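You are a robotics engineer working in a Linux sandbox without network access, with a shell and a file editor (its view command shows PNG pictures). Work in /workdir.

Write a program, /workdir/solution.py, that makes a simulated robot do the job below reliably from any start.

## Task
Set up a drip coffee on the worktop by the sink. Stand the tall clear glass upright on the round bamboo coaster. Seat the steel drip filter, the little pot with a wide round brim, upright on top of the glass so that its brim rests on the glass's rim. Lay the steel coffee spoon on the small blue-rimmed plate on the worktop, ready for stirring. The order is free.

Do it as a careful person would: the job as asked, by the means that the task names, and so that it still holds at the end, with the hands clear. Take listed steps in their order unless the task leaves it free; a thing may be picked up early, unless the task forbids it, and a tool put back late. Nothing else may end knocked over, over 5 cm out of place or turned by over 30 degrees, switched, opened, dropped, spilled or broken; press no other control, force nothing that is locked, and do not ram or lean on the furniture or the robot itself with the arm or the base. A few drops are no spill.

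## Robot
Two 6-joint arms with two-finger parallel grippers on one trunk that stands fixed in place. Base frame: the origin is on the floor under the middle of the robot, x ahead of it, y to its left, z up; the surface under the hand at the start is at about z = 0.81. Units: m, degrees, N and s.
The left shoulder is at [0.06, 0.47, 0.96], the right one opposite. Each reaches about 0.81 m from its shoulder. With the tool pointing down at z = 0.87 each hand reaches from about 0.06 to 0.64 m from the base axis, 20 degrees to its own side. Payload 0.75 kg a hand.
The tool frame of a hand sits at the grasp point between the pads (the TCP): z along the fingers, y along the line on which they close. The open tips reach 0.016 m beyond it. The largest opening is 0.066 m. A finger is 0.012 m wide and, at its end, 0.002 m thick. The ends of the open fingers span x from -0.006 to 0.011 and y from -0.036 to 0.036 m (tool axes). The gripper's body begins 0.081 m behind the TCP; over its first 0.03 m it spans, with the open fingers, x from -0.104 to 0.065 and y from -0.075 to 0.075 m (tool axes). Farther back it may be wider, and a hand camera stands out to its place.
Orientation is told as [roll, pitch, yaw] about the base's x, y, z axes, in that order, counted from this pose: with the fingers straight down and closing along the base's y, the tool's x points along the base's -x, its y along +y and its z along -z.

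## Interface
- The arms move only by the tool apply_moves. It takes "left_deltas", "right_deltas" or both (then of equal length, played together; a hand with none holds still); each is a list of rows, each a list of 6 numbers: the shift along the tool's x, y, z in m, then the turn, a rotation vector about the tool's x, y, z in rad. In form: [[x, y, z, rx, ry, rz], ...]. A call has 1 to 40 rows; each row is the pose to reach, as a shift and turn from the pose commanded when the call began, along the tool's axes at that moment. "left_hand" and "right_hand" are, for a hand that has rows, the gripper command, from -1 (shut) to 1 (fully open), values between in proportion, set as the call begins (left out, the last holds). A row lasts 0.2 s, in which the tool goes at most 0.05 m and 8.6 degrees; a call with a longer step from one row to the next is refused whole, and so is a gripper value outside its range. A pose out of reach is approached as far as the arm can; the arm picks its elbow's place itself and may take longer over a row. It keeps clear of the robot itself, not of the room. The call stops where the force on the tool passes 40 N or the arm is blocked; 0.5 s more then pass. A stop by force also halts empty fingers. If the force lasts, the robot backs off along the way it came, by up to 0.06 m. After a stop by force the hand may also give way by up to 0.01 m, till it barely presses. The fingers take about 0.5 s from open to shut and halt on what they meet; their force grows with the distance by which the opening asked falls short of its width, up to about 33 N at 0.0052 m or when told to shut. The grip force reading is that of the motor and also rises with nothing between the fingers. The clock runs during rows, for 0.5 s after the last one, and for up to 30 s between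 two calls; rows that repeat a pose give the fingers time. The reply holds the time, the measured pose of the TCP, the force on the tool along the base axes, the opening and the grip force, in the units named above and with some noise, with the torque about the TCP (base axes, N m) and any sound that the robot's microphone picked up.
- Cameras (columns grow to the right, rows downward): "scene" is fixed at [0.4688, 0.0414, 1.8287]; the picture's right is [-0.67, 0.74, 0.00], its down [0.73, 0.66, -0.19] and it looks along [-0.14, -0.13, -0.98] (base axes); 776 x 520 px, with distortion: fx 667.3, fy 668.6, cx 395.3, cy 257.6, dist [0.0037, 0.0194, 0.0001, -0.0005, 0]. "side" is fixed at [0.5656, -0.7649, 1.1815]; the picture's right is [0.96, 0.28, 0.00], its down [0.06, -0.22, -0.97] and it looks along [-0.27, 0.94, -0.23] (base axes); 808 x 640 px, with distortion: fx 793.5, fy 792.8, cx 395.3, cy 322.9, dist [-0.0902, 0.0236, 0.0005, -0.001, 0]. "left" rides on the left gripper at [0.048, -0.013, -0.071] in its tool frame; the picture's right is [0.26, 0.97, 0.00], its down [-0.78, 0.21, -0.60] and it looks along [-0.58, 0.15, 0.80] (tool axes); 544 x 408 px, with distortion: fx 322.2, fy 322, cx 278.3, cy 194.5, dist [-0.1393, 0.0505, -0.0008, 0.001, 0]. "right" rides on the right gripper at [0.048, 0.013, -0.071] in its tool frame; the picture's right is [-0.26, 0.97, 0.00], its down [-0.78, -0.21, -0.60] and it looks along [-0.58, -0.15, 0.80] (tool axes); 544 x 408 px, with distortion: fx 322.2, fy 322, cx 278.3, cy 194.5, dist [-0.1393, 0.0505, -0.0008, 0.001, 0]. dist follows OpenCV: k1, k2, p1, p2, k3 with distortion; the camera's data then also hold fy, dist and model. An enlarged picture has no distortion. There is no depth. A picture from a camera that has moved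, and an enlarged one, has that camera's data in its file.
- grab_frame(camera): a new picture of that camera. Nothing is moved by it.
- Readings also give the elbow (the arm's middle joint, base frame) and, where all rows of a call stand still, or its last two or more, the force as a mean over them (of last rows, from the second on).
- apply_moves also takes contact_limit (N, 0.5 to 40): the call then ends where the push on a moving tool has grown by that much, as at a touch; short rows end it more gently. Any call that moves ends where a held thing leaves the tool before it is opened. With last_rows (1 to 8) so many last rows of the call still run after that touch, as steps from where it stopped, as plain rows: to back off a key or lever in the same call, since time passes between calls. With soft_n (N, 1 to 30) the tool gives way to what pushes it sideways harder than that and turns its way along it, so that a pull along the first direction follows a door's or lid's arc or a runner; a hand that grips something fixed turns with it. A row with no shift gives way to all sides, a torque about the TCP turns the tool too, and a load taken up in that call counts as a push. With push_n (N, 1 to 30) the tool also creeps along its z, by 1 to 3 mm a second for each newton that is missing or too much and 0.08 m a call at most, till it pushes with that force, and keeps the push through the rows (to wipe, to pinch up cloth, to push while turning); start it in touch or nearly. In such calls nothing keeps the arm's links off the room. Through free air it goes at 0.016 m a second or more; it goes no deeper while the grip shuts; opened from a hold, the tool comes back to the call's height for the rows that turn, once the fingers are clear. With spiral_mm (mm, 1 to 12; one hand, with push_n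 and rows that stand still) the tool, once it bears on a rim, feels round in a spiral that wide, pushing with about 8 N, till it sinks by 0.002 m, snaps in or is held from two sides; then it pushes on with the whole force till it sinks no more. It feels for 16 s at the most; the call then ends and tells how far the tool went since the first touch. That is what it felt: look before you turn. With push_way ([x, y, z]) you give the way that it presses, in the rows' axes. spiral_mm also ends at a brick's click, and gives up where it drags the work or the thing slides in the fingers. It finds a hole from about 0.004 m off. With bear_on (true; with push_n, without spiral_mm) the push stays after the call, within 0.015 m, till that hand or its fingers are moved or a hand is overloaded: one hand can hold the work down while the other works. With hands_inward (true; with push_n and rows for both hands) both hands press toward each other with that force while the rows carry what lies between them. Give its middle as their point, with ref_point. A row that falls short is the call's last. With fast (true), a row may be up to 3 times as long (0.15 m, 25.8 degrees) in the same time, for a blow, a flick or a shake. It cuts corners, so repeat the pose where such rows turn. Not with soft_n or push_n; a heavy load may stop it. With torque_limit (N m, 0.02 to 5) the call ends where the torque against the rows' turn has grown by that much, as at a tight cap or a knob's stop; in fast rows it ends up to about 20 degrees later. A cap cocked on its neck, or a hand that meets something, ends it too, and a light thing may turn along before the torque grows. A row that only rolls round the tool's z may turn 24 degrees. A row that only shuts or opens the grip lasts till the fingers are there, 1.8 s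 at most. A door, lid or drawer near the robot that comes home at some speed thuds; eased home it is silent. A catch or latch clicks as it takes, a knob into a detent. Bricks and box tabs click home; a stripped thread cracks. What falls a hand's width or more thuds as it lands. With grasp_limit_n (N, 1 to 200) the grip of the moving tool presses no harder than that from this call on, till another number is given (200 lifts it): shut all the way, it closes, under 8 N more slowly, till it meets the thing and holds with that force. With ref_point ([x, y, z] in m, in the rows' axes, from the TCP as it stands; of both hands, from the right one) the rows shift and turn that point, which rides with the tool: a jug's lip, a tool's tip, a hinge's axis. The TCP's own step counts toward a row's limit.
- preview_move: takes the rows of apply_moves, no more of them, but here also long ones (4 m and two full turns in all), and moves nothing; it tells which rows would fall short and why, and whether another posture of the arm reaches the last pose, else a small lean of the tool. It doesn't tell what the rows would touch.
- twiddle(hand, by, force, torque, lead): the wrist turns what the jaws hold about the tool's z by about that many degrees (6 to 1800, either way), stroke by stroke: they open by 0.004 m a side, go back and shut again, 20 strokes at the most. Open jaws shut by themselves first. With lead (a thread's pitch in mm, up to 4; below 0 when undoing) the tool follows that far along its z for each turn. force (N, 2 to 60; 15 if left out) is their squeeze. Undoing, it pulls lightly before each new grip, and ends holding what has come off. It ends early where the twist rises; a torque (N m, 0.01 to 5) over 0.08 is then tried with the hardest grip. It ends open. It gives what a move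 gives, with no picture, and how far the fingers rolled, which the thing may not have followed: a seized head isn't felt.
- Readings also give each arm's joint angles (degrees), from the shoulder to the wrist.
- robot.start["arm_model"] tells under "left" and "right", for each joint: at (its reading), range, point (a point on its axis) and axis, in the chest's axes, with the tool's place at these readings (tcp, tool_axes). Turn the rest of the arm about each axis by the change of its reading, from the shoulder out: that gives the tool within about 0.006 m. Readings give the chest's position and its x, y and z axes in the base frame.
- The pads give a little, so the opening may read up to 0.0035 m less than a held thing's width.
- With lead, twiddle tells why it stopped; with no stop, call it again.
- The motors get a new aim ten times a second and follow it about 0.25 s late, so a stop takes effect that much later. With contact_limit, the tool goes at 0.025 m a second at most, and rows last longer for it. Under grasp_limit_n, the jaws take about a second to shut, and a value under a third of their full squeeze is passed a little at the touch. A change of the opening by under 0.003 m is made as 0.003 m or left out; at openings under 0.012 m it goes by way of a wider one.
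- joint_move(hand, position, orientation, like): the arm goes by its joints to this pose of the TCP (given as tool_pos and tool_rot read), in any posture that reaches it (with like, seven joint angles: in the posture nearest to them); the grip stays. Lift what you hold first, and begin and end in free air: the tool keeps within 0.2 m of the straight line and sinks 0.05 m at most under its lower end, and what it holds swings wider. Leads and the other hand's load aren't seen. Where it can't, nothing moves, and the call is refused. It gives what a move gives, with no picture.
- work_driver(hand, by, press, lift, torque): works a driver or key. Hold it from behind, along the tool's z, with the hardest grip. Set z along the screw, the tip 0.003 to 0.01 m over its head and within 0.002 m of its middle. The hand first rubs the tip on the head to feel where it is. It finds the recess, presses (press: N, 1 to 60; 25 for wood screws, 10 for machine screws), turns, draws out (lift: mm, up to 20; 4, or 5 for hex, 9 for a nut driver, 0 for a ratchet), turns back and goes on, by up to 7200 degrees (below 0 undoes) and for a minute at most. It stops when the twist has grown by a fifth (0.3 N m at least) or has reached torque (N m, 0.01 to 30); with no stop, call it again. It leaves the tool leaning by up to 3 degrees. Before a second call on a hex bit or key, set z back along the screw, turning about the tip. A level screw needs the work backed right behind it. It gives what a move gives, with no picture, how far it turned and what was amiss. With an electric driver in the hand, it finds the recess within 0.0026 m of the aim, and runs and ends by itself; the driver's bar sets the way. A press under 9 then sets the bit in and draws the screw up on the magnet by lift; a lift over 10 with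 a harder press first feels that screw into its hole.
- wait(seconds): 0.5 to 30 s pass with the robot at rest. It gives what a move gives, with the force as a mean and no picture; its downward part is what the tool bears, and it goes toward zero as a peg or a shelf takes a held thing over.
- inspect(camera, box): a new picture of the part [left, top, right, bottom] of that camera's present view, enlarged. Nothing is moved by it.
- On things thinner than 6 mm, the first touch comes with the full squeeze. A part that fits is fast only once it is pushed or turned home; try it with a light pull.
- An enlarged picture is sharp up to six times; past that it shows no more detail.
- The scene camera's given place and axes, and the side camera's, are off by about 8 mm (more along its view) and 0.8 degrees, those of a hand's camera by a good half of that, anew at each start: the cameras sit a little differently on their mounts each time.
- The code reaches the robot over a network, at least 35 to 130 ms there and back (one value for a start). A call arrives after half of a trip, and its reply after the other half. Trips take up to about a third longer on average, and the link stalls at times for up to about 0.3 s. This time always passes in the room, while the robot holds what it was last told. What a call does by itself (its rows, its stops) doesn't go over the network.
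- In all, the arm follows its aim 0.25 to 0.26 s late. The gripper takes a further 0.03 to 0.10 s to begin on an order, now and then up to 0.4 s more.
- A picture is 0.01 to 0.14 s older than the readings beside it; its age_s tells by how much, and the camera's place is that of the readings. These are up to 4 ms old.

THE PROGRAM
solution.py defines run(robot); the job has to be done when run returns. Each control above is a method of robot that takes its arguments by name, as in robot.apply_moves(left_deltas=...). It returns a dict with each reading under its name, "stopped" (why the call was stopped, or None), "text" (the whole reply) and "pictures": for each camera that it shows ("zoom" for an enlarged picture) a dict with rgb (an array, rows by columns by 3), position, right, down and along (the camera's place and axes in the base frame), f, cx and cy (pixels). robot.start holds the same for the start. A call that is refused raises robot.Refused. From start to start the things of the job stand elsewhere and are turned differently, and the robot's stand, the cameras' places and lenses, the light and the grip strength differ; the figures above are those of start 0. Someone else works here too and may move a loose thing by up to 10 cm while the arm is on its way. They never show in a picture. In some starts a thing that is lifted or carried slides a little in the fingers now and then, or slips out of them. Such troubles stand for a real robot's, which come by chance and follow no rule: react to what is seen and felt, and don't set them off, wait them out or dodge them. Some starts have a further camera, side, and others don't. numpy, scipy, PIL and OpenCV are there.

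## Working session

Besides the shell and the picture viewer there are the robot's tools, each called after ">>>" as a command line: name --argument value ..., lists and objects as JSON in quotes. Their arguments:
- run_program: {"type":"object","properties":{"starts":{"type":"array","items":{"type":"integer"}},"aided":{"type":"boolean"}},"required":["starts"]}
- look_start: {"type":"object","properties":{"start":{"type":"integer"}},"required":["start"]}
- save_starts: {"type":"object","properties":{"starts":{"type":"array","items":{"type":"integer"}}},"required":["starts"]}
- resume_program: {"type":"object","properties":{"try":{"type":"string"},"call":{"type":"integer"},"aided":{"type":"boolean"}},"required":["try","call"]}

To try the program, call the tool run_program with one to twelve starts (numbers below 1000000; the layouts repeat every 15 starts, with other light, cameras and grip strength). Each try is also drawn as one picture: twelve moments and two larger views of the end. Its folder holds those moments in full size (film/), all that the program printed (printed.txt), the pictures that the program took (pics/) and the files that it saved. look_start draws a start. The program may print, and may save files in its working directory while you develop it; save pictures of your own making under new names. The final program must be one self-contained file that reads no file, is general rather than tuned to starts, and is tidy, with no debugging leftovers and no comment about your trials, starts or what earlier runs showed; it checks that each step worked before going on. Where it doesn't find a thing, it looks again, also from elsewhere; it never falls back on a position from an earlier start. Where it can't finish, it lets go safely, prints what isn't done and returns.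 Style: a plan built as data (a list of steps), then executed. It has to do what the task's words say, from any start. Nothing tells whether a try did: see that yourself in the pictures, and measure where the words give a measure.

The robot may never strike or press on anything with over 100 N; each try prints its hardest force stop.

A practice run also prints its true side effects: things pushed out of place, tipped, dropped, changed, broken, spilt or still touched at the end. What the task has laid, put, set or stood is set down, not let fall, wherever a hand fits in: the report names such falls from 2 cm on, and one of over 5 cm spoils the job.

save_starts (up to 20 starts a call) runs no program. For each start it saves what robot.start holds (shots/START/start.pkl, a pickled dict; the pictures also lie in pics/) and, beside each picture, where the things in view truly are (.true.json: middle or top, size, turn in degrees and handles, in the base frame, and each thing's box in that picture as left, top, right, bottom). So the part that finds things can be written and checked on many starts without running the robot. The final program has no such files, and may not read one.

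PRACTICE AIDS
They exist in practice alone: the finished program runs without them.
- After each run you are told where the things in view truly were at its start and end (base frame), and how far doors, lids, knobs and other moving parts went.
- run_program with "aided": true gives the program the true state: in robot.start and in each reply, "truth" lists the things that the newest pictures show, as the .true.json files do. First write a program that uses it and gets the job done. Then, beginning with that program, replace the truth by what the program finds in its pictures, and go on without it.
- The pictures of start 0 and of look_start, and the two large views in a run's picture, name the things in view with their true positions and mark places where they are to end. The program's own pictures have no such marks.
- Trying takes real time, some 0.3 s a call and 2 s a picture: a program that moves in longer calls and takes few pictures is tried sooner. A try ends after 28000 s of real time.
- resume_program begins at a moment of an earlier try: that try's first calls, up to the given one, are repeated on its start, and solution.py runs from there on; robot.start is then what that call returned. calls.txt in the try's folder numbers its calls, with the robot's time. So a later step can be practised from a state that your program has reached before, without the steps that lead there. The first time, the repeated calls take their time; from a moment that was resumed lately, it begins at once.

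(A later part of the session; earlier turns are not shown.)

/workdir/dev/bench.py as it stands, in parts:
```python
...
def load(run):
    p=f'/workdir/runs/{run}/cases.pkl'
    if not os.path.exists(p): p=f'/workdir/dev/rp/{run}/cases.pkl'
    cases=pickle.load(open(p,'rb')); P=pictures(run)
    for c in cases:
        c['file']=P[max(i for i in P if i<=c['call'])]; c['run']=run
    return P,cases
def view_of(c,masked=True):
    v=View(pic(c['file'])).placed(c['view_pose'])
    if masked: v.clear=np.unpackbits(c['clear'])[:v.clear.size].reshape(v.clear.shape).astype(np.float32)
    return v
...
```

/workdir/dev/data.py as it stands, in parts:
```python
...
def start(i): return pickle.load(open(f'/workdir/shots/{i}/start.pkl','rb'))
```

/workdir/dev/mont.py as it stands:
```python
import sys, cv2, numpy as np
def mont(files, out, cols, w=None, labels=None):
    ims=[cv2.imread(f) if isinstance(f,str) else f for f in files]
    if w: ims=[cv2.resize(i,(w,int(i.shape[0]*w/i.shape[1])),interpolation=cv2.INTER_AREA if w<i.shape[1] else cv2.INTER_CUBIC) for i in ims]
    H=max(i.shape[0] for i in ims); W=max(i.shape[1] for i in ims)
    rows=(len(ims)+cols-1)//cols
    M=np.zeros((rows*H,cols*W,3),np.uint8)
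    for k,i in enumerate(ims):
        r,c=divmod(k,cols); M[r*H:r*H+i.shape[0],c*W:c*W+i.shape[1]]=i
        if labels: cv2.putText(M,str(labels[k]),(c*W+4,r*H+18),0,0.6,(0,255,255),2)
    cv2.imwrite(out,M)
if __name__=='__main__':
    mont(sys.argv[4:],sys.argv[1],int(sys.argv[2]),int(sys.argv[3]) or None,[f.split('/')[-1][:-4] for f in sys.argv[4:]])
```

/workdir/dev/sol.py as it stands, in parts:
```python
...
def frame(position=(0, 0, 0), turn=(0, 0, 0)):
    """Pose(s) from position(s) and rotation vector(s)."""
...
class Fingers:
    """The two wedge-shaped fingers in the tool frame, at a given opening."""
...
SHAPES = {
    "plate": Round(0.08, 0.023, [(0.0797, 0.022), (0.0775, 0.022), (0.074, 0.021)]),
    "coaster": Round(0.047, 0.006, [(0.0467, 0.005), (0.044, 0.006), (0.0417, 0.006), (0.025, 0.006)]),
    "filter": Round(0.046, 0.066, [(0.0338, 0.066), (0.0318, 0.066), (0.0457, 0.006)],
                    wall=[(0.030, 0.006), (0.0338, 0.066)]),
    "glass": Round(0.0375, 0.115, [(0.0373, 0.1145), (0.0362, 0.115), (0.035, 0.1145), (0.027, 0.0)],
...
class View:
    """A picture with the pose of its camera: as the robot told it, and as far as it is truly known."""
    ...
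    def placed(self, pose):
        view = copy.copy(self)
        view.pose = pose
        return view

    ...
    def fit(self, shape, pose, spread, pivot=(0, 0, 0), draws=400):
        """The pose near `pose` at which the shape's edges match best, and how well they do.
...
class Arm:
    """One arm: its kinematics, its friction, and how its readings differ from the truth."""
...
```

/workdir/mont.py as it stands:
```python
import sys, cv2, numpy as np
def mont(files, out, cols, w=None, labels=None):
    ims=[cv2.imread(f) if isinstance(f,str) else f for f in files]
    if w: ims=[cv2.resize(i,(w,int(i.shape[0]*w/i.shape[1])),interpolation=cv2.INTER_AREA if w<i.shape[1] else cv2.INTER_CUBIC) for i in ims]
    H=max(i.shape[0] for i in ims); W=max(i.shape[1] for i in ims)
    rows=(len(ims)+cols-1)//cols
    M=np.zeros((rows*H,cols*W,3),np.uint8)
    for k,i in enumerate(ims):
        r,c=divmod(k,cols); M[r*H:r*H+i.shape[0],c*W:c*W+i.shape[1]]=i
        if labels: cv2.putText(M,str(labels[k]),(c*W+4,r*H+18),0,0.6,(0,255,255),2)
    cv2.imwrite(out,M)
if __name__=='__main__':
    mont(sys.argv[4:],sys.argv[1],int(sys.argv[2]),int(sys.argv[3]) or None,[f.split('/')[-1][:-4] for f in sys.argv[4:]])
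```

```bash
cd /workdir/dev; cat > b_mount.py <<'E'
from bench import *
import types
res=[]
for s in range(60):
    st=pickle.load(open(f'/workdir/shots/{s}/start.pkl','rb'))
    rb=types.SimpleNamespace(start=st)
    out=[]
    for side in('left','right'):
        a=Arm(rb,side)
        view=View(st['pictures'][side]).placed(a.mount); f=Fingers(a.opening)
        pose,_=view.fit(f,frame(),[0.004,0.004,0.005,0,0,0],draws=1600)
        pose,score=view.fit(f,pose,[0.0007,0.0007,0.0015,0,0,0.008])
        out.append(f"{side} {pose[:3,3]*1000} {score:.2f}")
        res.append(np.r_[pose[:3,3]*1000,score])
    print(s,*out,sep=' | ')
res=np.array(res); g=res[:,3]>0.5; print(res[g].mean(0),res[g].std(0),(~g).sum())
E
python3 b_mount.py
```

```text
0 | left [-4.8 -2.3  2.8] 0.67 | right [ 5.1 -0.8 -5.6] 0.71
1 | left [-8.2 -1.1  5.6] 0.68 | right [-5.2 -1.6  4.4] 0.63
2 | left [ 2.2  0.1 -5.7] 0.65 | right [ 1.9 -5.5 -1.8] 0.76
3 | left [ 5.3 -5.4 -6.1] 0.68 | right [0.  4.3 5.7] 0.73
4 | left [-1.2  1.8  8.1] 0.57 | right [ 8.8  4.5 -3.9] 0.75
5 | left [-1.3 -0.6 -2. ] 0.68 | right [4.  3.5 5.4] 0.77
6 | left [ 0.7  3.8 -2.5] 0.64 | right [ 4.8  1.9 -0.2] 0.72
7 | left [ 3.8  0.9 -5.4] 0.64 | right [ 0.  -1.7 -1.3] 0.68
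8 | left [ 2.7  0.2 -0.3] 0.66 | right [-3.2  3.8  2.1] 0.74
9 | left [ 3.3  3.  -5.8] 0.71 | right [-5.5 -2.   8.9] 0.77
10 | left [-5.6  1.  -1. ] 0.54 | right [-0.9 -2.1 -1.4] 0.74
11 | left [ 0.8  1.2 -1.1] 0.65 | right [ 2.7  0.2 -2.7] 0.75
12 | left [-1.3  3.   1.8] 0.73 | right [-0.1 -1.   2. ] 0.58
13 | left [ 1.9 -5.1 -2.2] 0.67 | right [-2.4 -0.7  1.6] 0.66
14 | left [1.2 0.1 0.3] 0.64 | right [-5.2 -0.2  8.3] 0.67
15 | left [-8.7  0.2  0.2] 0.61 | right [0.9 2.1 4.8] 0.76
16 | left [ 6.3 -4.7 -0.7] 0.65 | right [ 2.3 -0.3  2. ] 0.76
17 | left [-4.   0.1  4.4] 0.68 | right [-5.3 -3.2 10.8] 0.72
18 | left [-3.8 -1.1  4.2] 0.71 | right [ 4.1  0.9 -6.5] 0.74
19 | left [ 3.4  0.6 -3.3] 0.68 | right [ 1.5 -2.8 -1.4] 0.73
20 | left [ 4.8 -1.1  1.4] 0.62 | right [ 5.3  2.1 -5.5] 0.69
21 | left [-3.8  2.   5.6] 0.65 | right [-0.8  2.4  2. ] 0.71
22 | left [1.7 0.  2.5] 0.62 | right [-3.5 -2.8  2.5] 0.68
23 | left [0.7 1.5 0.7] 0.60 | right [-1.4 -1.1  6.9] 0.72
24 | left [-2.   0.9  1.9] 0.67 | right [ 2.3 -2.5 -1.7] 0.74
25 | left [-2.8  5.2  1.4] 0.59 | right [ 2.5  3.  -5.1] 0.75
26 | left [-2.7 -3.3 -4.1] 0.61 | right [ 0.8 -2.5 -6. ] 0.73
27 | left [-0.8  2.3  2. ] 0.66 | right [ 0.3 -0.6  2.9] 0.60
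28 | left [-3.2  0.7  3.6] 0.71 | right [-3.2  2.5  7.8] 0.70
29 | left [1.6 0.1 6.3] 0.67 | right [ 2.3  3.2 -6.9] 0.69
30 | left [3.1 2.2 1.3] 0.72 | right [-2.3  2.9  4.9] 0.78
31 | left [-4.2  0.9  2.1] 0.61 | right [ 5.5 -2.4 -0.1] 0.54
32 | left [ 0.8 -0.4  0. ] 0.69 | right [-0.1  3.5  3.3] 0.71
33 | left [ 7.5 -2.1 -4.7] 0.64 | right [-0.6 -0.5 -3.8] 0.77
34 | left [-2.5  1.8 -3.2] 0.64 | right [ 2.5 -2.4 -4.5] 0.71
35 | left [-0.1  0.5 -1.1] 0.59 | right [ 0.4 -6.2  4.8] 0.75
36 | left [ 3.5 -2.4  2.8] 0.71 | right [-9.3 -4.8  9.1] 0.69
37 | left [-3.6  2.4  4. ] 0.66 | right [ 2.   3.9 -4.8] 0.70
38 | left [1.1 3.1 1.8] 0.65 | right [-2.1 -1.8  7.2] 0.70
39 | left [-0.9  4.8  0.8] 0.69 | right [-0.2 -0.1  3. ] 0.74
40 | left [-5.9 -0.5  2.7] 0.58 | right [ 4.2  4.8 -6.1] 0.76
41 | left [ 4.8 -0.9 -0.1] 0.66 | right [ 6.2  0.9 -7.6] 0.68
42 | left [ 9.   3.5 -7.7] 0.72 | right [-0.8  0.1  1. ] 0.59
43 | left [-0.1 -0.3 -5.2] 0.61 | right [ 6.3 -7.5  0.8] 0.73
44 | left [-13.5   4.5  16. ] 0.69 | right [-2.1  2.4  3.6] 0.68
45 | left [-4.7  2.4  1.4] 0.69 | right [-7.9  2.9  8.4] 0.74
46 | left [-5.9  0.1  5.4] 0.69 | right [-1.7  0.   8.5] 0.64
47 | left [-4.3  2.   5.2] 0.73 | right [-0.8 -5.5 -6.2] 0.72
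48 | left [3.4 1.4 0.5] 0.69 | right [ 1.2 -0.7  6.8] 0.78
49 | left [ 2.5 -2.1  1.9] 0.66 | right [ 1.6 -1.6  4.1] 0.76
50 | left [-1.  -2.  -1.7] 0.54 | right [ 1.7 -1.2 -0.4] 0.71
51 | left [-1.4 -4.3  2.4] 0.69 | right [-4.6 -9.8  0.4] 0.61
52 | left [1.9 1.2 3.8] 0.58 | right [ 4.7 -5.2 -2.3] 0.72
53 | left [ 7.3 -6.2 -2.9] 0.57 | right [5.8 1.8 0.7] 0.74
54 | left [0.1 0.3 0.9] 0.69 | right [ 5.6  3.9 -0.3] 0.78
55 | left [ 0.5 -3.2  0.4] 0.54 | right [5.2 2.5 2.3] 0.77
56 | left [-2.1  4.   8.4] 0.60 | right [-1.5  2.1 -1.9] 0.73
57 | left [-3.1 -0.5 -3.9] 0.62 | right [-4.3  3.7  3.4] 0.60
58 | left [-5.8 -5.5  6. ] 0.66 | right [  8.4  -2.4 -10.7] 0.70
59 | left [-1.1  4.4  4.5] 0.67 | right [ 8.4  1.6 -3.3] 0.71
[0.1 0.  0.9 0.7] [4.1 2.9 4.6 0.1] 0
```

```bash
cd /workdir; ls runs/013_start36/dbg | head -60 | tr '\n' ' '; python3 dev/mont.py v/a.jpg 3 544 runs/013_start36/dbg/065* runs/013_start36/dbg/067* runs/013_start36/dbg/142* runs/013_start44/pics/000_left.png runs/013_start44/dbg/064* runs/013_start44/dbg/091*
```

```text
014_confirm_coaster.jpg 016_picksees_glass.jpg 027_confirm_coaster.jpg 029_picksees_glass.jpg 031_picksees_glass.jpg 035_held_glass.jpg 036_confirm_coaster.jpg 038_held_glass.jpg 040_held_glass.jpg 042_held_glass.jpg 043_confirm_coaster.jpg 045_watchheld_glass.jpg 046_held_glass.jpg 048_watchheld_glass.jpg 049_held_glass.jpg 057_still_glass.jpg 063_confirm_plate.jpg 065_picksees_spoon.jpg 067_picksees_spoon.jpg 078_still_glass.jpg 084_confirm_plate.jpg 086_picksees_spoon.jpg 088_picksees_spoon.jpg 098_still_glass.jpg 104_confirm_glass.jpg 106_picksees_filter.jpg 109_picksees_filter.jpg 113_held_filter.jpg 114_confirm_glass.jpg 116_held_filter.jpg 118_held_filter.jpg 119_confirm_glass.jpg 122_watchheld_filter.jpg 123_held_filter.jpg 125_watchheld_filter.jpg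 126_held_filter.jpg 135_still_filter.jpg 140_confirm_plate.jpg 142_picksees_spoon.jpg 144_picksees_spoon.jpg 149_held_spoon.jpg 150_confirm_plate.jpg 152_held_spoon.jpg 154_held_spoon.jpg 155_confirm_plate.jpg 158_watchheld_spoon.jpg 159_held_spoon.jpg 161_watchheld_spoon.jpg 162_held_spoon.jpg 173_still_filter.jpg 174_still_spoon.jpg 
```

View /workdir/v/a.jpg

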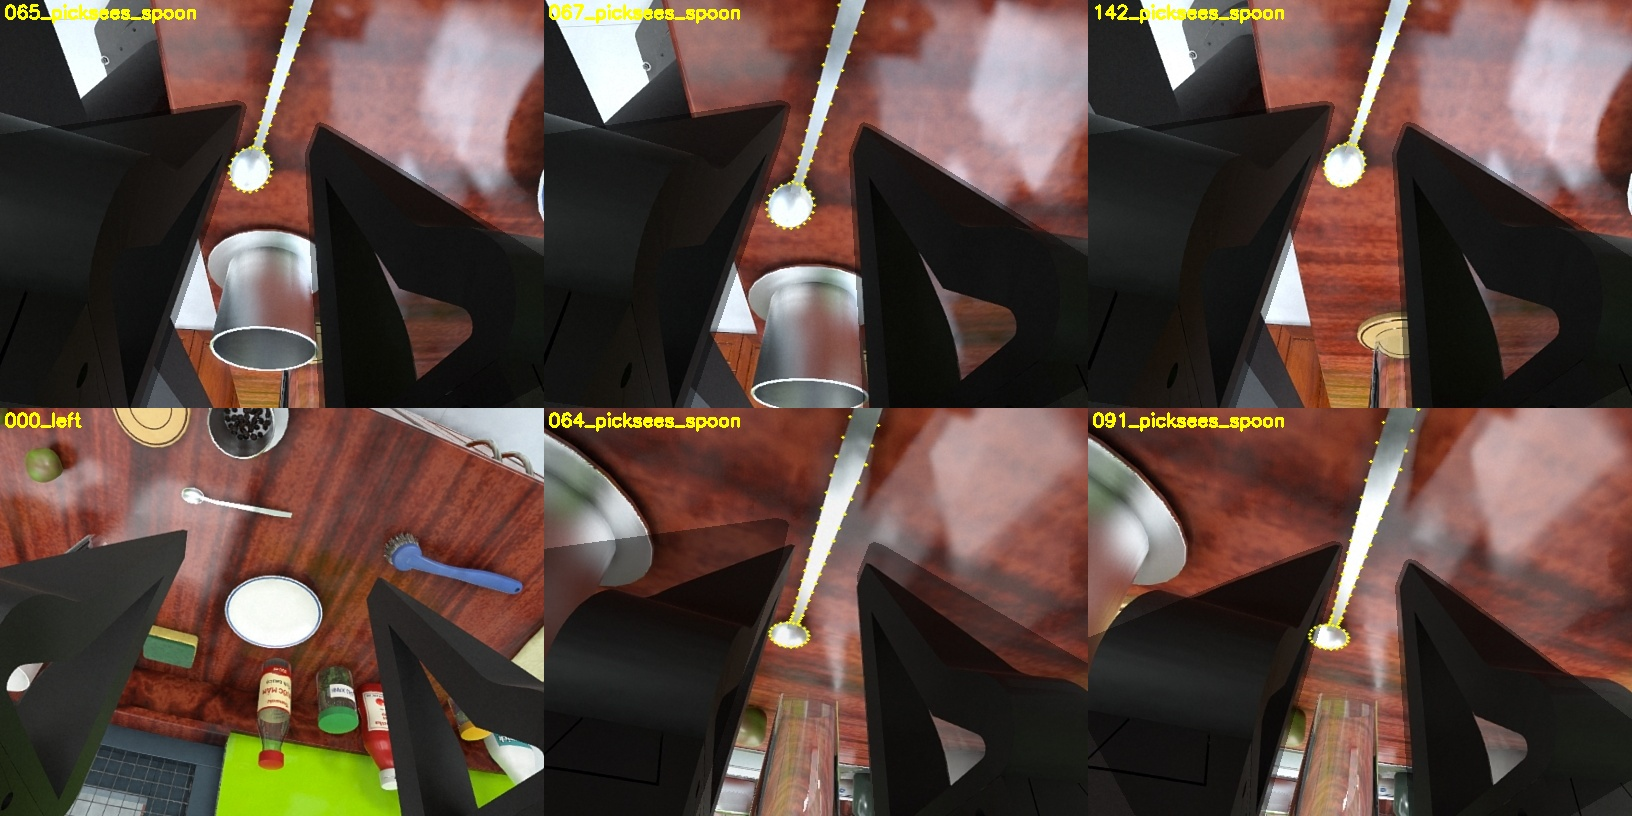

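```bash
cd /workdir/dev; cat > b_z.py <<'E'
from bench import *
runs=sorted(os.path.basename(p) for p in glob.glob('/workdir/runs/01[23]_*'))
R={}
for run in runs:
    P,cases=load(run)
    for c in cases:
        if c['what']!='pick sees' or c['value']<0.2: continue
        v=view_of(c); name=c['name']
        # search along the line of sight: spread in all three
        pose,score=v.fit(SHAPES[name],c['pose'],[0.004,0.004,0.005,0,0,0.02*(name=='spoon')],draws=900)
        pose,score=v.fit(SHAPES[name],pose,[0.002,0.002,0.003,0,0,0.01*(name=='spoon')],draws=900)
        d=(pose[:3,3]-c['pose'][:3,3])*1000
        R.setdefault(name,[]).append(d[2])
        if name=='spoon' or abs(d[2])>2.5: print(run,c['call'],name,d,f"{c['value']:.2f}->{score:.2f}")
for n,r in R.items(): print(n,len(r),np.median(r),np.std(r),np.percentile(r,[5,95]))
E
python3 b_z.py
```

```text
012_start15 49 spoon [ 0. -0. -0.] 0.78->0.78
012_start15 51 spoon [ 0.3 -0.1 -0.4] 0.79->0.79
012_start16 16 glass [-3.2 -3.1  4.1] 0.39->0.43
012_start16 18 glass [-3.7  0.2  2.6] 0.38->0.48
012_start16 57 spoon [-0.5 -0.   0.4] 0.78->0.78
012_start16 60 spoon [ 0.3  0.  -0.4] 0.78->0.78
012_start17 51 spoon [ 1.7  0.3 -1.4] 0.81->0.80
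012_start17 53 spoon [ 2.   0.4 -1.6] 0.79->0.78
012_start18 16 glass [-1.   0.6  3.8] 0.50->0.54
012_start18 50 spoon [ 0.3 -0.8 -0.7] 0.70->0.72
012_start18 52 spoon [ 1.1 -3.6 -1.5] 0.69->0.72
012_start19 56 spoon [ 3.1 -3.7 -3.5] 0.80->0.76
012_start19 58 spoon [ 1.4 -1.9 -1.3] 0.80->0.81
012_start20 52 spoon [ 1.9  1.6 -1.3] 0.81->0.81
012_start20 54 spoon [ 3.4  2.9 -2. ] 0.78->0.78
012_start21 51 spoon [-0.2 -1.5 -1.7] 0.86->0.85
012_start21 53 spoon [ 0.  -0.2 -0.6] 0.83->0.83
012_start23 54 spoon [ 3.9 -2.3 -2.6] 0.74->0.76
012_start23 56 spoon [ 1.6 -1.  -1. ] 0.77->0.77
012_start25 53 spoon [-1.1 -0.3 -1.9] 0.78->0.81
012_start25 55 spoon [-0.7 -0.3 -1.2] 0.77->0.80
012_start27 56 spoon [ 0.2 -0.2 -0.3] 0.78->0.78
012_start27 70 spoon [ 0.  -0.  -0.1] 0.78->0.78
012_start27 72 spoon [-0.1  0.1  0.3] 0.77->0.77
012_start28 53 spoon [ 0.4  0.  -1. ] 0.82->0.83
012_start28 69 spoon [ 0.8 -0.1 -0.9] 0.83->0.82
012_start28 72 spoon [-0.1 -0.   0.2] 0.81->0.81
012_start29 51 spoon [-0.4  2.1  2.2] 0.81->0.82
012_start29 53 spoon [ 0.1 -0.5 -0.8] 0.82->0.83
013_start30 46 glass [-0.6 -0.3  2.7] 0.49->0.55
013_start30 84 spoon [-0.6  0.3  0.7] 0.75->0.76
013_start30 86 spoon [-0.3  0.1  0.4] 0.78->0.78
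013_start31 31 glass [-1.8 -1.2  2.9] 0.39->0.45
013_start31 33 glass [-2.4 -0.6  2.8] 0.35->0.43
013_start31 70 spoon [ 1.5  0.1 -2. ] 0.73->0.77
013_start31 73 spoon [ 1.   0.3 -1.7] 0.68->0.72
013_start32 51 spoon [ 2.1  0.4 -2. ] 0.84->0.83
013_start32 53 spoon [ 1.5  0.3 -1. ] 0.82->0.82
013_start33 16 glass [-0.6  0.2  3.1] 0.44->0.49
013_start33 31 glass [-0.7  0.6  2.8] 0.53->0.56
013_start33 67 spoon [ 1.1 -3.4 -2.2] 0.71->0.73
013_start33 69 spoon [ 1.2 -3.9 -1.6] 0.73->0.73
013_start34 16 glass [-2.  -0.6  2.6] 0.40->0.49
013_start34 53 glass [-1.1  0.7  2.7] 0.53->0.57
013_start34 87 spoon [ 2.2 -2.7 -2.8] 0.72->0.76
013_start34 89 spoon [ 2.  -2.6 -1.9] 0.73->0.78
013_start35 53 spoon [ 4.2  3.8 -2.9] 0.80->0.80
013_start35 55 spoon [ 4.7  4.1 -2.5] 0.74->0.77
013_start36 65 spoon [-0.7 -5.2 -7.2] 0.84->0.85
013_start36 67 spoon [-1.  -6.3 -7. ] 0.81->0.85
013_start36 86 spoon [-0.5 -3.1 -3.9] 0.84->0.85
013_start36 88 spoon [-0.6 -4.  -4.9] 0.79->0.84
013_start36 142 spoon [-0.2 -1.7 -2.3] 0.86->0.85
013_start36 144 spoon [-0.2 -1.3 -1.3] 0.85->0.84
013_start37 54 spoon [ 2.5  7.1 -2.5] 0.73->0.73
013_start37 56 spoon [ 1.9  5.  -1.8] 0.65->0.68
013_start39 52 spoon [-0.8 -1.8 -3.7] 0.85->0.84
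013_start39 54 spoon [0.2 0.6 0.8] 0.83->0.84
013_start41 65 spoon [ 4.4 -0.  -2.3] 0.80->0.79
013_start41 67 spoon [ 4.8 -0.  -1.8] 0.77->0.78
013_start43 59 spoon [-0.   0.   0.1] 0.82->0.82
013_start43 61 spoon [-0.7  0.1  0.6] 0.78->0.79
013_start43 97 glass [-3.8  2.1  2.5] 0.42->0.51
013_start44 61 spoon [ 0.9 -3.9 -2.7] 0.83->0.83
013_start44 64 spoon [ 0.8 -4.9 -2.6] 0.80->0.80
013_start44 89 spoon [ 0.6 -3.3 -2.7] 0.74->0.75
013_start44 91 spoon [ 1.1 -5.9 -3.6] 0.77->0.79
013_start44 126 glass [-2.1 -1.   2.5] 0.42->0.44
glass 60 2.0098403271646137 0.7136441421623688 [0.8 2.9]
spoon 56 -1.6171116570383726 1.7019015384559395 [-4.1  0.6]
filter 56 -0.27069595123591084 0.553601864118199 [-1.2  0.6]
```

```bash
cd /workdir; for s in 31 35; do echo == $s; grep -v '^\.\.\.' runs/013_start$s/printed.txt | grep -v 'search\|found ' | grep -A40 'grasp .*filter' | cut -c1-170; done; echo == 34;  grep -v '^\.\.\.' runs/013_start34/printed.txt | grep -v 'search\|found ' | head -45| cut -c1-170; echo == 37; grep -v '^\.\.\.' runs/013_start37/printed.txt | grep -v 'search\|found ' | grep -A40 'grasp .*filter' | cut -c1-170
```

```text
== 31
[100 178.2s] grasp right filter  [344.7  77.2 843. ] lean [0. 0.] v=[70.    60.    25.168  0.03   0.062  0.177] | -true [7.7 4.2 0. ] tilt 0
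[103 186.8s] confirm     glass   [319.7 -93.3 873.5] lean [0. 0.] v=0.4257 | -true [ 8.7  2.7 -0.5] tilt 0 | sh [8.5 1.8 4.3] tw [-1.6 -0.7  1. ]
[105 195.6s] pick sees   filter  [345.1  76.6 843. ] lean [0. 0.] v=0.7361 | -true [8.1 3.6 0. ] tilt 0 | sh [ 7.  13.6  0.6] tw [ 3.6  0.2 -2.3]
[107 197.8s] pick sees   filter  [344.9  76.7 843. ] lean [0. 0.] v=0.7056 | -true [7.9 3.7 0. ] tilt 0 | sh [ 7.1 13.6  1. ] tw [ 3.6  0.1 -2.4]
[108 201.3s] at grasp    filter  [345.4  77.6 841.9] lean [ 0.  -0.1] v=0.0015 | -true [ 8.4  4.6 -1.1] tilt 0
[109 203.0s] shut        filter  [347.   78.6 843.4] lean [-0.4 -0.2] v=0.0056 | -true [14.   6.6 -0.6] tilt 2
[111 204.4s] held        filter  [344.8  77.8 848.8] lean [ 1.9 -7.6] v=[ 0.3165  0.004  -0.0085  4.5805 -6.3457  0.    ] | -true [15.8  4.8 -5.2] tilt 10 | sh [ 7.4 13.6
[112 204.4s] hidden      glass   [319.7 -93.3 873.5] lean [0. 0.] v=0 | -true [ 8.7  2.7 -0.5] tilt 0
[112 204.4s] route       filter  [331.7  54.5 882.4] lean [0. 0.] v=[0.018 0.018 0.018 0.018 0.018 0.039 0.08  0.129 0.148 0.148 0.148] | -true [  2.7 -19.5  27.4] tilt 1
[114 208.7s] held        filter  [330.5  52.3 883.3] lean [0.3 0. ] v=[ 0.3046  0.004  -0.0001  0.4375 -0.202  -0.    ] | -true [14.5  3.3 -3.7] tilt 4 | sh [ 4.5 13.9  0
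[116 214.3s] held        filter  [319.6 -94.1 990.1] lean [-0.5 -1.2] v=[ 0.3046  0.004  -0.0004 -0.0141 -0.3015  0.    ] | -true [13.6  1.9 -4.9] tilt 3 | sh [ 3.8 12.1 
[117 214.3s] confirm     glass   [318.2 -92.5 873.5] lean [0. 0.] v=0.4642 | -true [ 7.2  3.5 -0.5] tilt 0 | sh [8.5 1.8 4.3] tw [-1.6 -0.7  1. ]
[121 219.4s] watch held  filter  [316.4 -97.1 973. ] lean [ 1.  -0.2] v=0.3195 | -true [10.4 -1.1 -4. ] tilt 3
[122 219.4s] held        filter  [319.9 -94.1 971.4] lean [ 0.1 -0. ] v=[ 0.2911  0.004  -0.0001 -0.0842 -0.0808 -0.    ] | -true [13.9  1.9 -5.6] tilt 3 | sh [ 4.  12.3 
[124 222.3s] watch held  filter  [318.4 -91.9 970.8] lean [-0.2 -0.7] v=0.3388 | -true [ 9.4  1.1 -1.2] tilt 3
[125 222.3s] held        filter  [322.9 -91.1 968.1] lean [-0.  -0.1] v=[ 0.2754  0.004   0.0002  0.1952 -0.2296 -0.    ] | -true [13.9  1.9 -3.9] tilt 3 | sh [ 4.1 12.  
[126 225.7s] down        filter  [323.8 -91.2 957.3] lean [-0.2  0.1] v=0.001 | -true [14.8  1.8 -4.7] tilt 3
PLACED down fi [-2  3 88] t3
[132 240.2s] still       filter  [314.7 -88.1 960. ] lean [-0.4  0.4] v=0.6646 | -true [ 6.7  3.9 -0. ] tilt 0
PLACED still fi [-3  4 86] t0
[133 240.2s] still       spoon   [539.9  78.2 835. ] lean [0. 0.] v=0.6642 | -true [7.9 3.2 1. ] tilt 4
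glass on the coaster: done
spoon on the plate: done
filter on the glass: done
== 35
[ 81 136.4s] grasp right filter  [387.5  62.8 843. ] lean [0. 0.] v=[70.    50.    30.136  0.03   0.06   0.181] | -true [-10.5  -7.2   0. ] tilt 0
[ 84 145.5s] confirm     glass   [ 346.3 -114.2  873.5] lean [0. 0.] v=0.506 | -true [-11.7  -8.2  -0.5] tilt 0 | sh [-6.9 -6.4 -0.6] tw [ 0.5 -1.8  1.1]
[ 86 154.1s] pick sees   filter  [386.1  62.8 843. ] lean [0. 0.] v=0.718 | -true [-11.9  -7.2   0. ] tilt 0 | sh [-14.6  -2.4  -1. ] tw [-0.2 -2.  -0.3]
[ 88 156.3s] pick sees   filter  [386.4  62.4 843. ] lean [0. 0.] v=0.7085 | -true [-11.6  -7.6   0. ] tilt 0 | sh [-14.4  -3.   -0.9] tw [-0.1 -2.  -0.2]
[ 89 160.0s] at grasp    filter  [386.6  63.5 843.3] lean [ 0.1 -0. ] v=0.0011 | -true [-11.4  -6.5   0.3] tilt 0
[ 90 161.7s] shut        filter  [387.6  63.9 844.1] lean [ 0. -0.] v=0.0047 | -true [-9.4 -6.1  0.1] tilt 1
[ 92 163.2s] held        filter  [383.6  61.3 861.3] lean [ 0.9 -1.2] v=[ 0.4071  0.0047 -0.0011  1.0009 -0.8447 -0.    ] | -true [-11.4  -7.7  -0.7] tilt 1 | sh [-14.1  
[ 93 163.2s] hidden      glass   [ 346.3 -114.2  873.5] lean [0. 0.] v=0 | -true [-11.7  -8.2  -0.5] tilt 0
[ 93 163.2s] route       filter  [364.7  33.9 881.3] lean [0. 0.] v=[0.018 0.018 0.018 0.018 0.018 0.038 0.079 0.129 0.148 0.148 0.148] | -true [-30.3 -35.1  19.3] tilt 2
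[ 95 167.3s] held        filter  [363.   31.1 878.3] lean [0.5 0.3] v=[ 0.4411  0.0047  0.0001  0.0313 -0.1722  0.    ] | -true [-12.   -6.9   0.3] tilt 0 | sh [-14.9  -2
[ 97 173.0s] held        filter  [ 346.1 -114.4  992.3] lean [0.1 0.2] v=[ 0.45    0.0047  0.     -0.0287 -0.0222 -0.    ] | -true [-13.9  -6.4   0.3] tilt 0 | sh [-14.9 
[ 98 173.0s] confirm     glass   [ 346.5 -113.9  873.5] lean [0. 0.] v=0.495 | -true [-11.5  -7.9  -0.5] tilt 0 | sh [-6.9 -6.4 -0.6] tw [ 0.5 -1.8  1.1]
[100 176.1s] watch held  filter  [ 347.8 -114.1  970.8] lean [-0.3  0.1] v=0.4415 | -true [-12.2  -6.1  -1.2] tilt 0
[101 176.1s] held        filter  [ 346.3 -114.6  972.4] lean [0.  0.1] v=[ 0.4433  0.0047  0.0001  0.0149 -0.1977  0.    ] | -true [-13.7  -6.6   1.4] tilt 0 | sh [-15.2 
[103 179.2s] watch held  filter  [ 346.4 -114.6  968.7] lean [-0.3 -0. ] v=0.4563 | -true [-12.6  -5.6  -0.3] tilt 0
[104 179.2s] held        filter  [ 345.6 -114.7  969.1] lean [-0.1 -0. ] v=[ 0.4478  0.0047 -0.     -0.0053  0.0266 -0.    ] | -true [-13.4  -5.7   0.1] tilt 0 | sh [-14.
[105 182.6s] down        filter  [ 344.5 -113.3  963.4] lean [-0.5 -0.3] v=0.001 | -true [-14.5  -7.3  -0.6] tilt 5
PLACED down fi [ 1 -1 90] t5
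[106 183.8s] down        filter  [ 345.4 -112.3  963.6] lean [-0.7 -0.7] v=0.004 | -true [-14.6  -7.3  -0.4] tilt 6
[112 198.9s] still       filter  [ 350.2 -109.6  960. ] lean [0.4 0.4] v=0.6714 | -true [-11.8  -4.6  -0. ] tilt 0
PLACED still fi [ 3  0 86] t0
[113 198.9s] still       spoon   [577.7  48.3 835. ] lean [-0. -0.] v=0.5454 | -true [-11.3 -10.7   5. ] tilt 6
glass on the coaster: done
spoon on the plate: done
filter on the glass: done
== 34
[ 11  11.3s] grasp right glass   [ 535.6 -127.6  867.5] lean [0. 0.] v=[60.    70.    20.48   0.034  0.077  0.201] | -true [-5.4 -2.6 -0.5] tilt 0
[ 14  26.5s] confirm     coaster [297.3 -91.5 813. ] lean [0. 0.] v=0.7382 | -true [-2.7 -5.5  0. ] tilt 0 | sh [-1.1 -2.  -2.3] tw [ 2.2 -0.7  0.7]
[ 16  33.1s] pick sees   glass   [ 537.5 -129.2  867.5] lean [0. 0.] v=0.4038 | -true [-3.5 -4.2 -0.5] tilt 0 | sh [ -2.1 -10.4  -2. ] tw [-0.3  2.5  0.7]
[ 18  35.3s] pick sees   glass   [ 537.1 -129.2  867.5] lean [0. 0.] v=0.3886 | -true [-3.9 -4.2 -0.5] tilt 0 | sh [ -1.4 -10.5  -2.6] tw [-0.3  2.5  0.6]
[ 19  39.0s] at grasp    glass   [ 536.8 -128.7  867.4] lean [-0.  -0.1] v=0.0005 | -true [-4.2 -3.7 -0.6] tilt 0
[ 20  40.7s] shut        glass   [ 536.7 -127.9  867.4] lean [-0.1  0. ] v=0.003 | -true [-3.3 -3.9 -1.6] tilt 4
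[ 22  42.1s] held        glass   [ 536.6 -132.2  872.5] lean [1.2 3.6] v=[ 0.3926  0.003  -0.0034 -0.8158  2.3389 -0.    ] | -true [-3.4 -4.2 -5.5] tilt 3 | sh [ -1.9 -10
[ 23  42.1s] confirm     coaster [297.  -90.9 813. ] lean [0. 0.] v=0.739 | -true [-3.  -4.9  0. ] tilt 0 | sh [-1.1 -2.  -2.3] tw [ 2.2 -0.7  0.7]
[ 23  42.1s] route       glass   [416.3 -53.7 885.5] lean [0. 0.] v=[0.018 0.018 0.018 0.018 0.018 0.018 0.018 0.033 0.033 0.033 0.033] | -true [-123.7   74.3    6.5] til
[ 25  46.8s] held        glass   [456.4 -69.9 883.7] lean [0.1 1.2] v=[ 0.3519  0.003  -0.0009 -0.0562  0.547   0.    ] | -true [-2.6 -3.9 -6.3] tilt 4 | sh [ -0.9 -12.2 
[ 27  50.7s] held        glass   [381.8 -51.8 901.1] lean [-1.3  0.1] v=[ 0.3995  0.003   0.0002 -1.4487 -0.4943 -0.    ] | -true [ 0.8 -2.8 -6.9] tilt 5 | sh [  1.1 -12.
[ 29  54.5s] held        glass   [296.8 -94.4 903.6] lean [1.3 1.2] v=[ 0.4167  0.003  -0.0005  0.2562  0.4424  0.    ] | -true [ 0.8 -3.4 -4.4] tilt 4 | sh [  3.1 -12.9 
[ 30  54.5s] confirm     coaster [297.2 -90.2 813. ] lean [0. 0.] v=0.7168 | -true [-2.8 -4.2  0. ] tilt 0 | sh [-1.1 -2.  -2.3] tw [ 2.2 -0.7  0.7]
[ 33  58.8s] watch held  glass   [291.9 -90.7 891.8] lean [-4.3 -3.8] v=0.3804 | -true [-4.1 -1.7  1.8] tilt 6
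[ 34  58.8s] held        glass   [299.7 -88.4 851. ] lean [-4.  -3.6] v=[ 0.3191  0.003  -0.0374 -2.7836 -5.9483  0.0072] | -true [  3.7   0.6 -39. ] tilt 6 | sh [  2.6 -
[ 36  63.4s] watch held  glass   [300.  -91.2 854.5] lean [-1.5  5.8] v=0.2166 | -true [ -1.  -19.2 -38.5] tilt 0
[ 37  63.4s] held        glass   [313.9 -68.6 828.6] lean [-6.4 -0.9] v=[ 0.3341  0.003  -0.0197 -4.8188 -1.3821 -0.    ] | -true [ 11.9   2.4 -64.4] tilt 0 | sh [  1.4 -
[ 39  69.3s] down        glass   [302.5 -75.1 842.9] lean [ 0.1 -0.1] v=0.001 | -true [  5.5   0.9 -67.1] tilt 6
PLACED down gl [-3 10 97] t6
[ 45  84.6s] still       glass   [279.6 -76.  873.5] lean [0. 0.] v=0.4771 | -true [-5.4 -3.  -0.5] tilt 0
PLACED still gl [-15  13  61] t0
[ 48  84.6s] grasp right glass   [279.6 -76.  873.5] lean [0. 0.] v=[50.    60.     4.5    0.034  0.113  0.128] | -true [-5.4 -3.  -0.5] tilt 0
[ 51  95.9s] confirm     coaster [297.  -91.1 813. ] lean [0. 0.] v=0.4308 | -true [-3.  -5.1  0. ] tilt 0 | sh [-3.  -2.7 -3.3] tw [ 2.5 -0.3  0.7]
[ 53 103.3s] pick sees   glass   [280.2 -78.  873.5] lean [0. 0.] v=0.5346 | -true [-4.8 -5.  -0.5] tilt 0 | sh [  0.9 -13.9   0.6] tw [-1.4  2.2  0.4]
[ 55 105.5s] pick sees   glass   [279.6 -77.3 873.5] lean [0. 0.] v=0.5001 | -true [-5.4 -4.3 -0.5] tilt 0 | sh [  0.5 -13.4   0.5] tw [-1.4  2.   0.2]
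[ 56 109.0s] at grasp    glass   [278.3 -77.1 873.8] lean [-0.  -0.2] v=0.0012 | -true [-6.7 -4.1 -0.2] tilt 0
[ 57 110.7s] shut        glass   [279.2 -77.8 872.9] lean [-0.  -0.1] v=0.0032 | -true [-1.8  1.2 -4.1] tilt 7
[ 59 112.3s] held        glass   [275.8 -82.8 887.3] lean [-0.2  2.7] v=[ 0.5158  0.0032 -0.0013 -1.6412  1.4159 -0.    ] | -true [-5.2 -3.8 -4.7] tilt 7 | sh [  0.5 -13.
[ 60 112.3s] confirm     coaster [296.9 -90.5 813. ] lean [0. 0.] v=0.7001 | -true [-3.1 -4.5  0. ] tilt 0 | sh [-3.  -2.7 -3.3] tw [ 2.5 -0.3  0.7]
[ 60 112.3s] route       glass   [286.5 -88.3 900.5] lean [0. 0.] v=[0.033 0.033 0.033 0.033 0.033 0.033 0.033 0.033 0.033 0.033 0.033] | -true [ 5.5 -9.3  7.5] tilt 6
[ 62 115.7s] held        glass   [295.7 -91.1 900.3] lean [2.4 2.8] v=[ 0.5192  0.0027 -0.0004  0.6054  3.3324 -0.    ] | -true [-4.3 -5.1 -2.7] tilt 3 | sh [ -0.1 -13.4 
[ 63 115.7s] confirm     coaster [296.5 -91.1 813. ] lean [0. 0.] v=0.7311 | -true [-3.5 -5.1  0. ] tilt 0 | sh [-3.  -2.7 -3.3] tw [ 2.5 -0.3  0.7]
[ 66 120.0s] watch held  glass   [296.9 -88.9 890.4] lean [1.8 2.9] v=0.4807 | -true [-3.1 -0.9  3.4] tilt 3
[ 67 120.0s] held        glass   [292.3 -93.3 891.9] lean [1.8 3. ] v=[0.4402 0.0024 0.0004 2.1112 3.1912 0.0039] | -true [-7.7 -5.3  4.9] tilt 3 | sh [ -3.9 -12.9   4.5]
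[ 69 124.5s] watch held  glass   [296.4 -89.9 883. ] lean [ 0. -0.] v=0.475 | -true [-3.6 -0.9  3. ] tilt 0
[ 70 124.5s] held        glass   [294.9 -94.1 875.7] lean [ 0.2 -0.4] v=[ 0.4335  0.0024 -0.0013 -0.6115  0.9861 -0.0014] | -true [-5.1 -4.1 -4.3] tilt 0 | sh [ -1.4 -13.
[ 73 130.9s] down        glass   [296.  -89.7 869.6] lean [-0.  -0.5] v=0.001 | -true [-5.  -3.7 -4.4] tilt 0
PLACED down gl [ 1  0 61] t0
[ 79 148.2s] still       glass   [296.3 -88.2 873.5] lean [0. 0.] v=0.4652 | -true [-4.7 -3.2 -0.5] tilt 0
PLACED still gl [ 1  1 61] t0
[ 82 148.2s] grasp left  spoon   [336.1 224.3 815. ] lean [-0. -0.] v=[-57.845 -50.     20.      0.      0.323   0.069] | -true [-2.9 -3.7 -0. ] tilt 0
[ 85 158.1s] confirm     plate   [528.4  51.6 821.5] lean [0. 0.] v=0.8397 | -true [-4.6 -4.4  0.5] tilt 0 | sh [ -2.1 -10.7  -1.2] tw [-0.7  2.4  0.7]
[ 87 165.2s] pick sees   spoon   [335.2 224.6 815. ] lean [-0. -0.] v=0.7195 | -true [-3.8 -3.4 -0. ] tilt 0 | sh [-4.3 -4.5 -2.4] tw [ 1.6  0.5 -0.6]
[ 89 167.7s] pick sees   spoon   [335.1 225.  815. ] lean [-0. -0.] v=0.733 | -true [-3.9 -3.  -0. ] tilt 0 | sh [-4.7 -5.4 -2.2] tw [ 1.5  0.5 -0.7]
[ 91 170.8s] at grasp    spoon   [336.4 224.7 815.2] lean [0.  0.2] v=0.0012 | -true [-2.6 -3.3  0.2] tilt 0
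== 37
[ 88 153.7s] grasp right filter  [331.8  -2.  843. ] lean [0. 0.] v=[80.    50.     5.829  0.029  0.074  0.196] | -true [-14.2  14.    0. ] tilt 0
[ 91 163.0s] confirm     glass   [ 288.  -185.2  873.5] lean [0. 0.] v=0.2523 | -true [-14.   17.8  -0.5] tilt 0 | sh [40.7 -7.1 36. ] tw [ 5.   4.  -2.8]
[ 93 171.1s] pick sees   filter  [330.1  -2.5 843. ] lean [0. 0.] v=0.5751 | -true [-15.9  13.5   0. ] tilt 0 | sh [-17.2  16.    0.8] tw [1.  0.1 1. ]
[ 95 173.4s] pick sees   filter  [330.2  -2.8 843. ] lean [0. 0.] v=0.5849 | -true [-15.8  13.2   0. ] tilt 0 | sh [-17.   15.5   0.2] tw [0.9 0.1 0.9]
[ 96 177.0s] at grasp    filter  [331.   -2.9 842.4] lean [0.3 0.1] v=0.001 | -true [-15.   13.1  -0.6] tilt 0
[ 97 178.7s] shut        filter  [331.1  -1.6 841.5] lean [-0.1 -0.1] v=0.0051 | -true [-14.9  14.4  -1.5] tilt 0
[ 99 180.3s] held        filter  [328.5  -3.  859.8] lean [ 5.5 -0.9] v=[ 0.5268  0.0045 -0.0009  5.6758  0.1117  0.    ] | -true [-15.5  14.   -0.2] tilt 6 | sh [-16.7  
[100 180.3s] confirm     glass   [ 287.9 -185.9  873.5] lean [0. 0.] v=0.248 | -true [-14.1  17.1  -0.5] tilt 0 | sh [40.7 -7.1 36. ] tw [ 5.   4.  -2.8]
[100 180.3s] route       filter  [306.7 -33.9 861. ] lean [0. 0.] v=[0.018 0.018 0.018 0.018 0.018 0.018 0.057 0.108 0.148 0.148 0.148] | -true [-37.3 -17.9   0. ] tilt 6
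[102 184.1s] held        filter  [307.3 -34.5 860.6] lean [0.4 0. ] v=[ 0.5077  0.0045 -0.0001  0.1269  0.0925  0.    ] | -true [-15.7  13.5  -0.4] tilt 0 | sh [-17.3  15
[104 189.5s] held        filter  [ 285.1 -183.5  992.8] lean [-0.1 -0. ] v=[ 0.5146  0.0045 -0.      0.0881  0.07   -0.    ] | -true [-16.9  14.5  -0.2] tilt 0 | sh [-18.
[105 189.5s] confirm     glass   [ 290.2 -188.9  873.5] lean [0. 0.] v=0.2435 | -true [-11.8  14.1  -0.5] tilt 0 | sh [40.7 -7.1 36. ] tw [ 5.   4.  -2.8]
[107 192.6s] watch held  filter  [ 290.7 -181.5  971.6] lean [0.2 0.4] v=0.103 | -true [-14.3  19.5  -0.4] tilt 0
[108 192.6s] held        filter  [ 287.6 -186.6  972.8] lean [0.1 0.3] v=[ 0.5111  0.0045  0.      0.0101 -0.0948 -0.    ] | -true [-17.4  14.4   0.8] tilt 0 | sh [-19.6 
[110 195.4s] watch held  filter  [ 290.1 -179.7  967.5] lean [ 0.2 -0.1] v=0.1196 | -true [-14.9  19.3   0.5] tilt 0
[111 195.4s] held        filter  [ 288.  -184.4  965.9] lean [0.1 0.2] v=[ 0.5238  0.0045 -0.     -0.0387  0.0746 -0.    ] | -true [-17.   14.6  -1.1] tilt 0 | sh [-19.3 
[112 198.2s] down        filter  [ 288.2 -184.6  959.4] lean [-0.1 -0.1] v=0.001 | -true [-16.8  15.4  -0.6] tilt 0
PLACED down fi [ 3  2 87] t0
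[118 213.8s] still       filter  [ 291.  -185.6  960. ] lean [ 0.8 -0.1] v=0.7342 | -true [-15.   14.4  -0. ] tilt 0
PLACED still fi [ 4  2 86] t0
[119 213.8s] still       spoon   [547.9  15.  835. ] lean [0. 0.] v=0.5676 | -true [-14.1  12.    0. ] tilt 1
glass on the coaster: done
spoon on the plate: done
filter on the glass: done
```

```bash
cd /workdir; python3 dev/mont.py v/a.jpg 3 600 runs/013_start34/dbg/018* runs/013_start34/dbg/022* runs/013_start34/dbg/029* runs/013_start34/dbg/033* runs/013_start34/dbg/034* runs/013_start34/dbg/067* runs/013_start31/dbg/107* runs/013_start31/dbg/111* runs/013_start31/dbg/122*; grep -n -i "fall\|fell\|drop" runs/013_start34/*.txt | head; ls runs/013_start34
```

```text
calls.txt
cases.pkl
dbg
film
film.png
pics
printed.txt
solution.py
```

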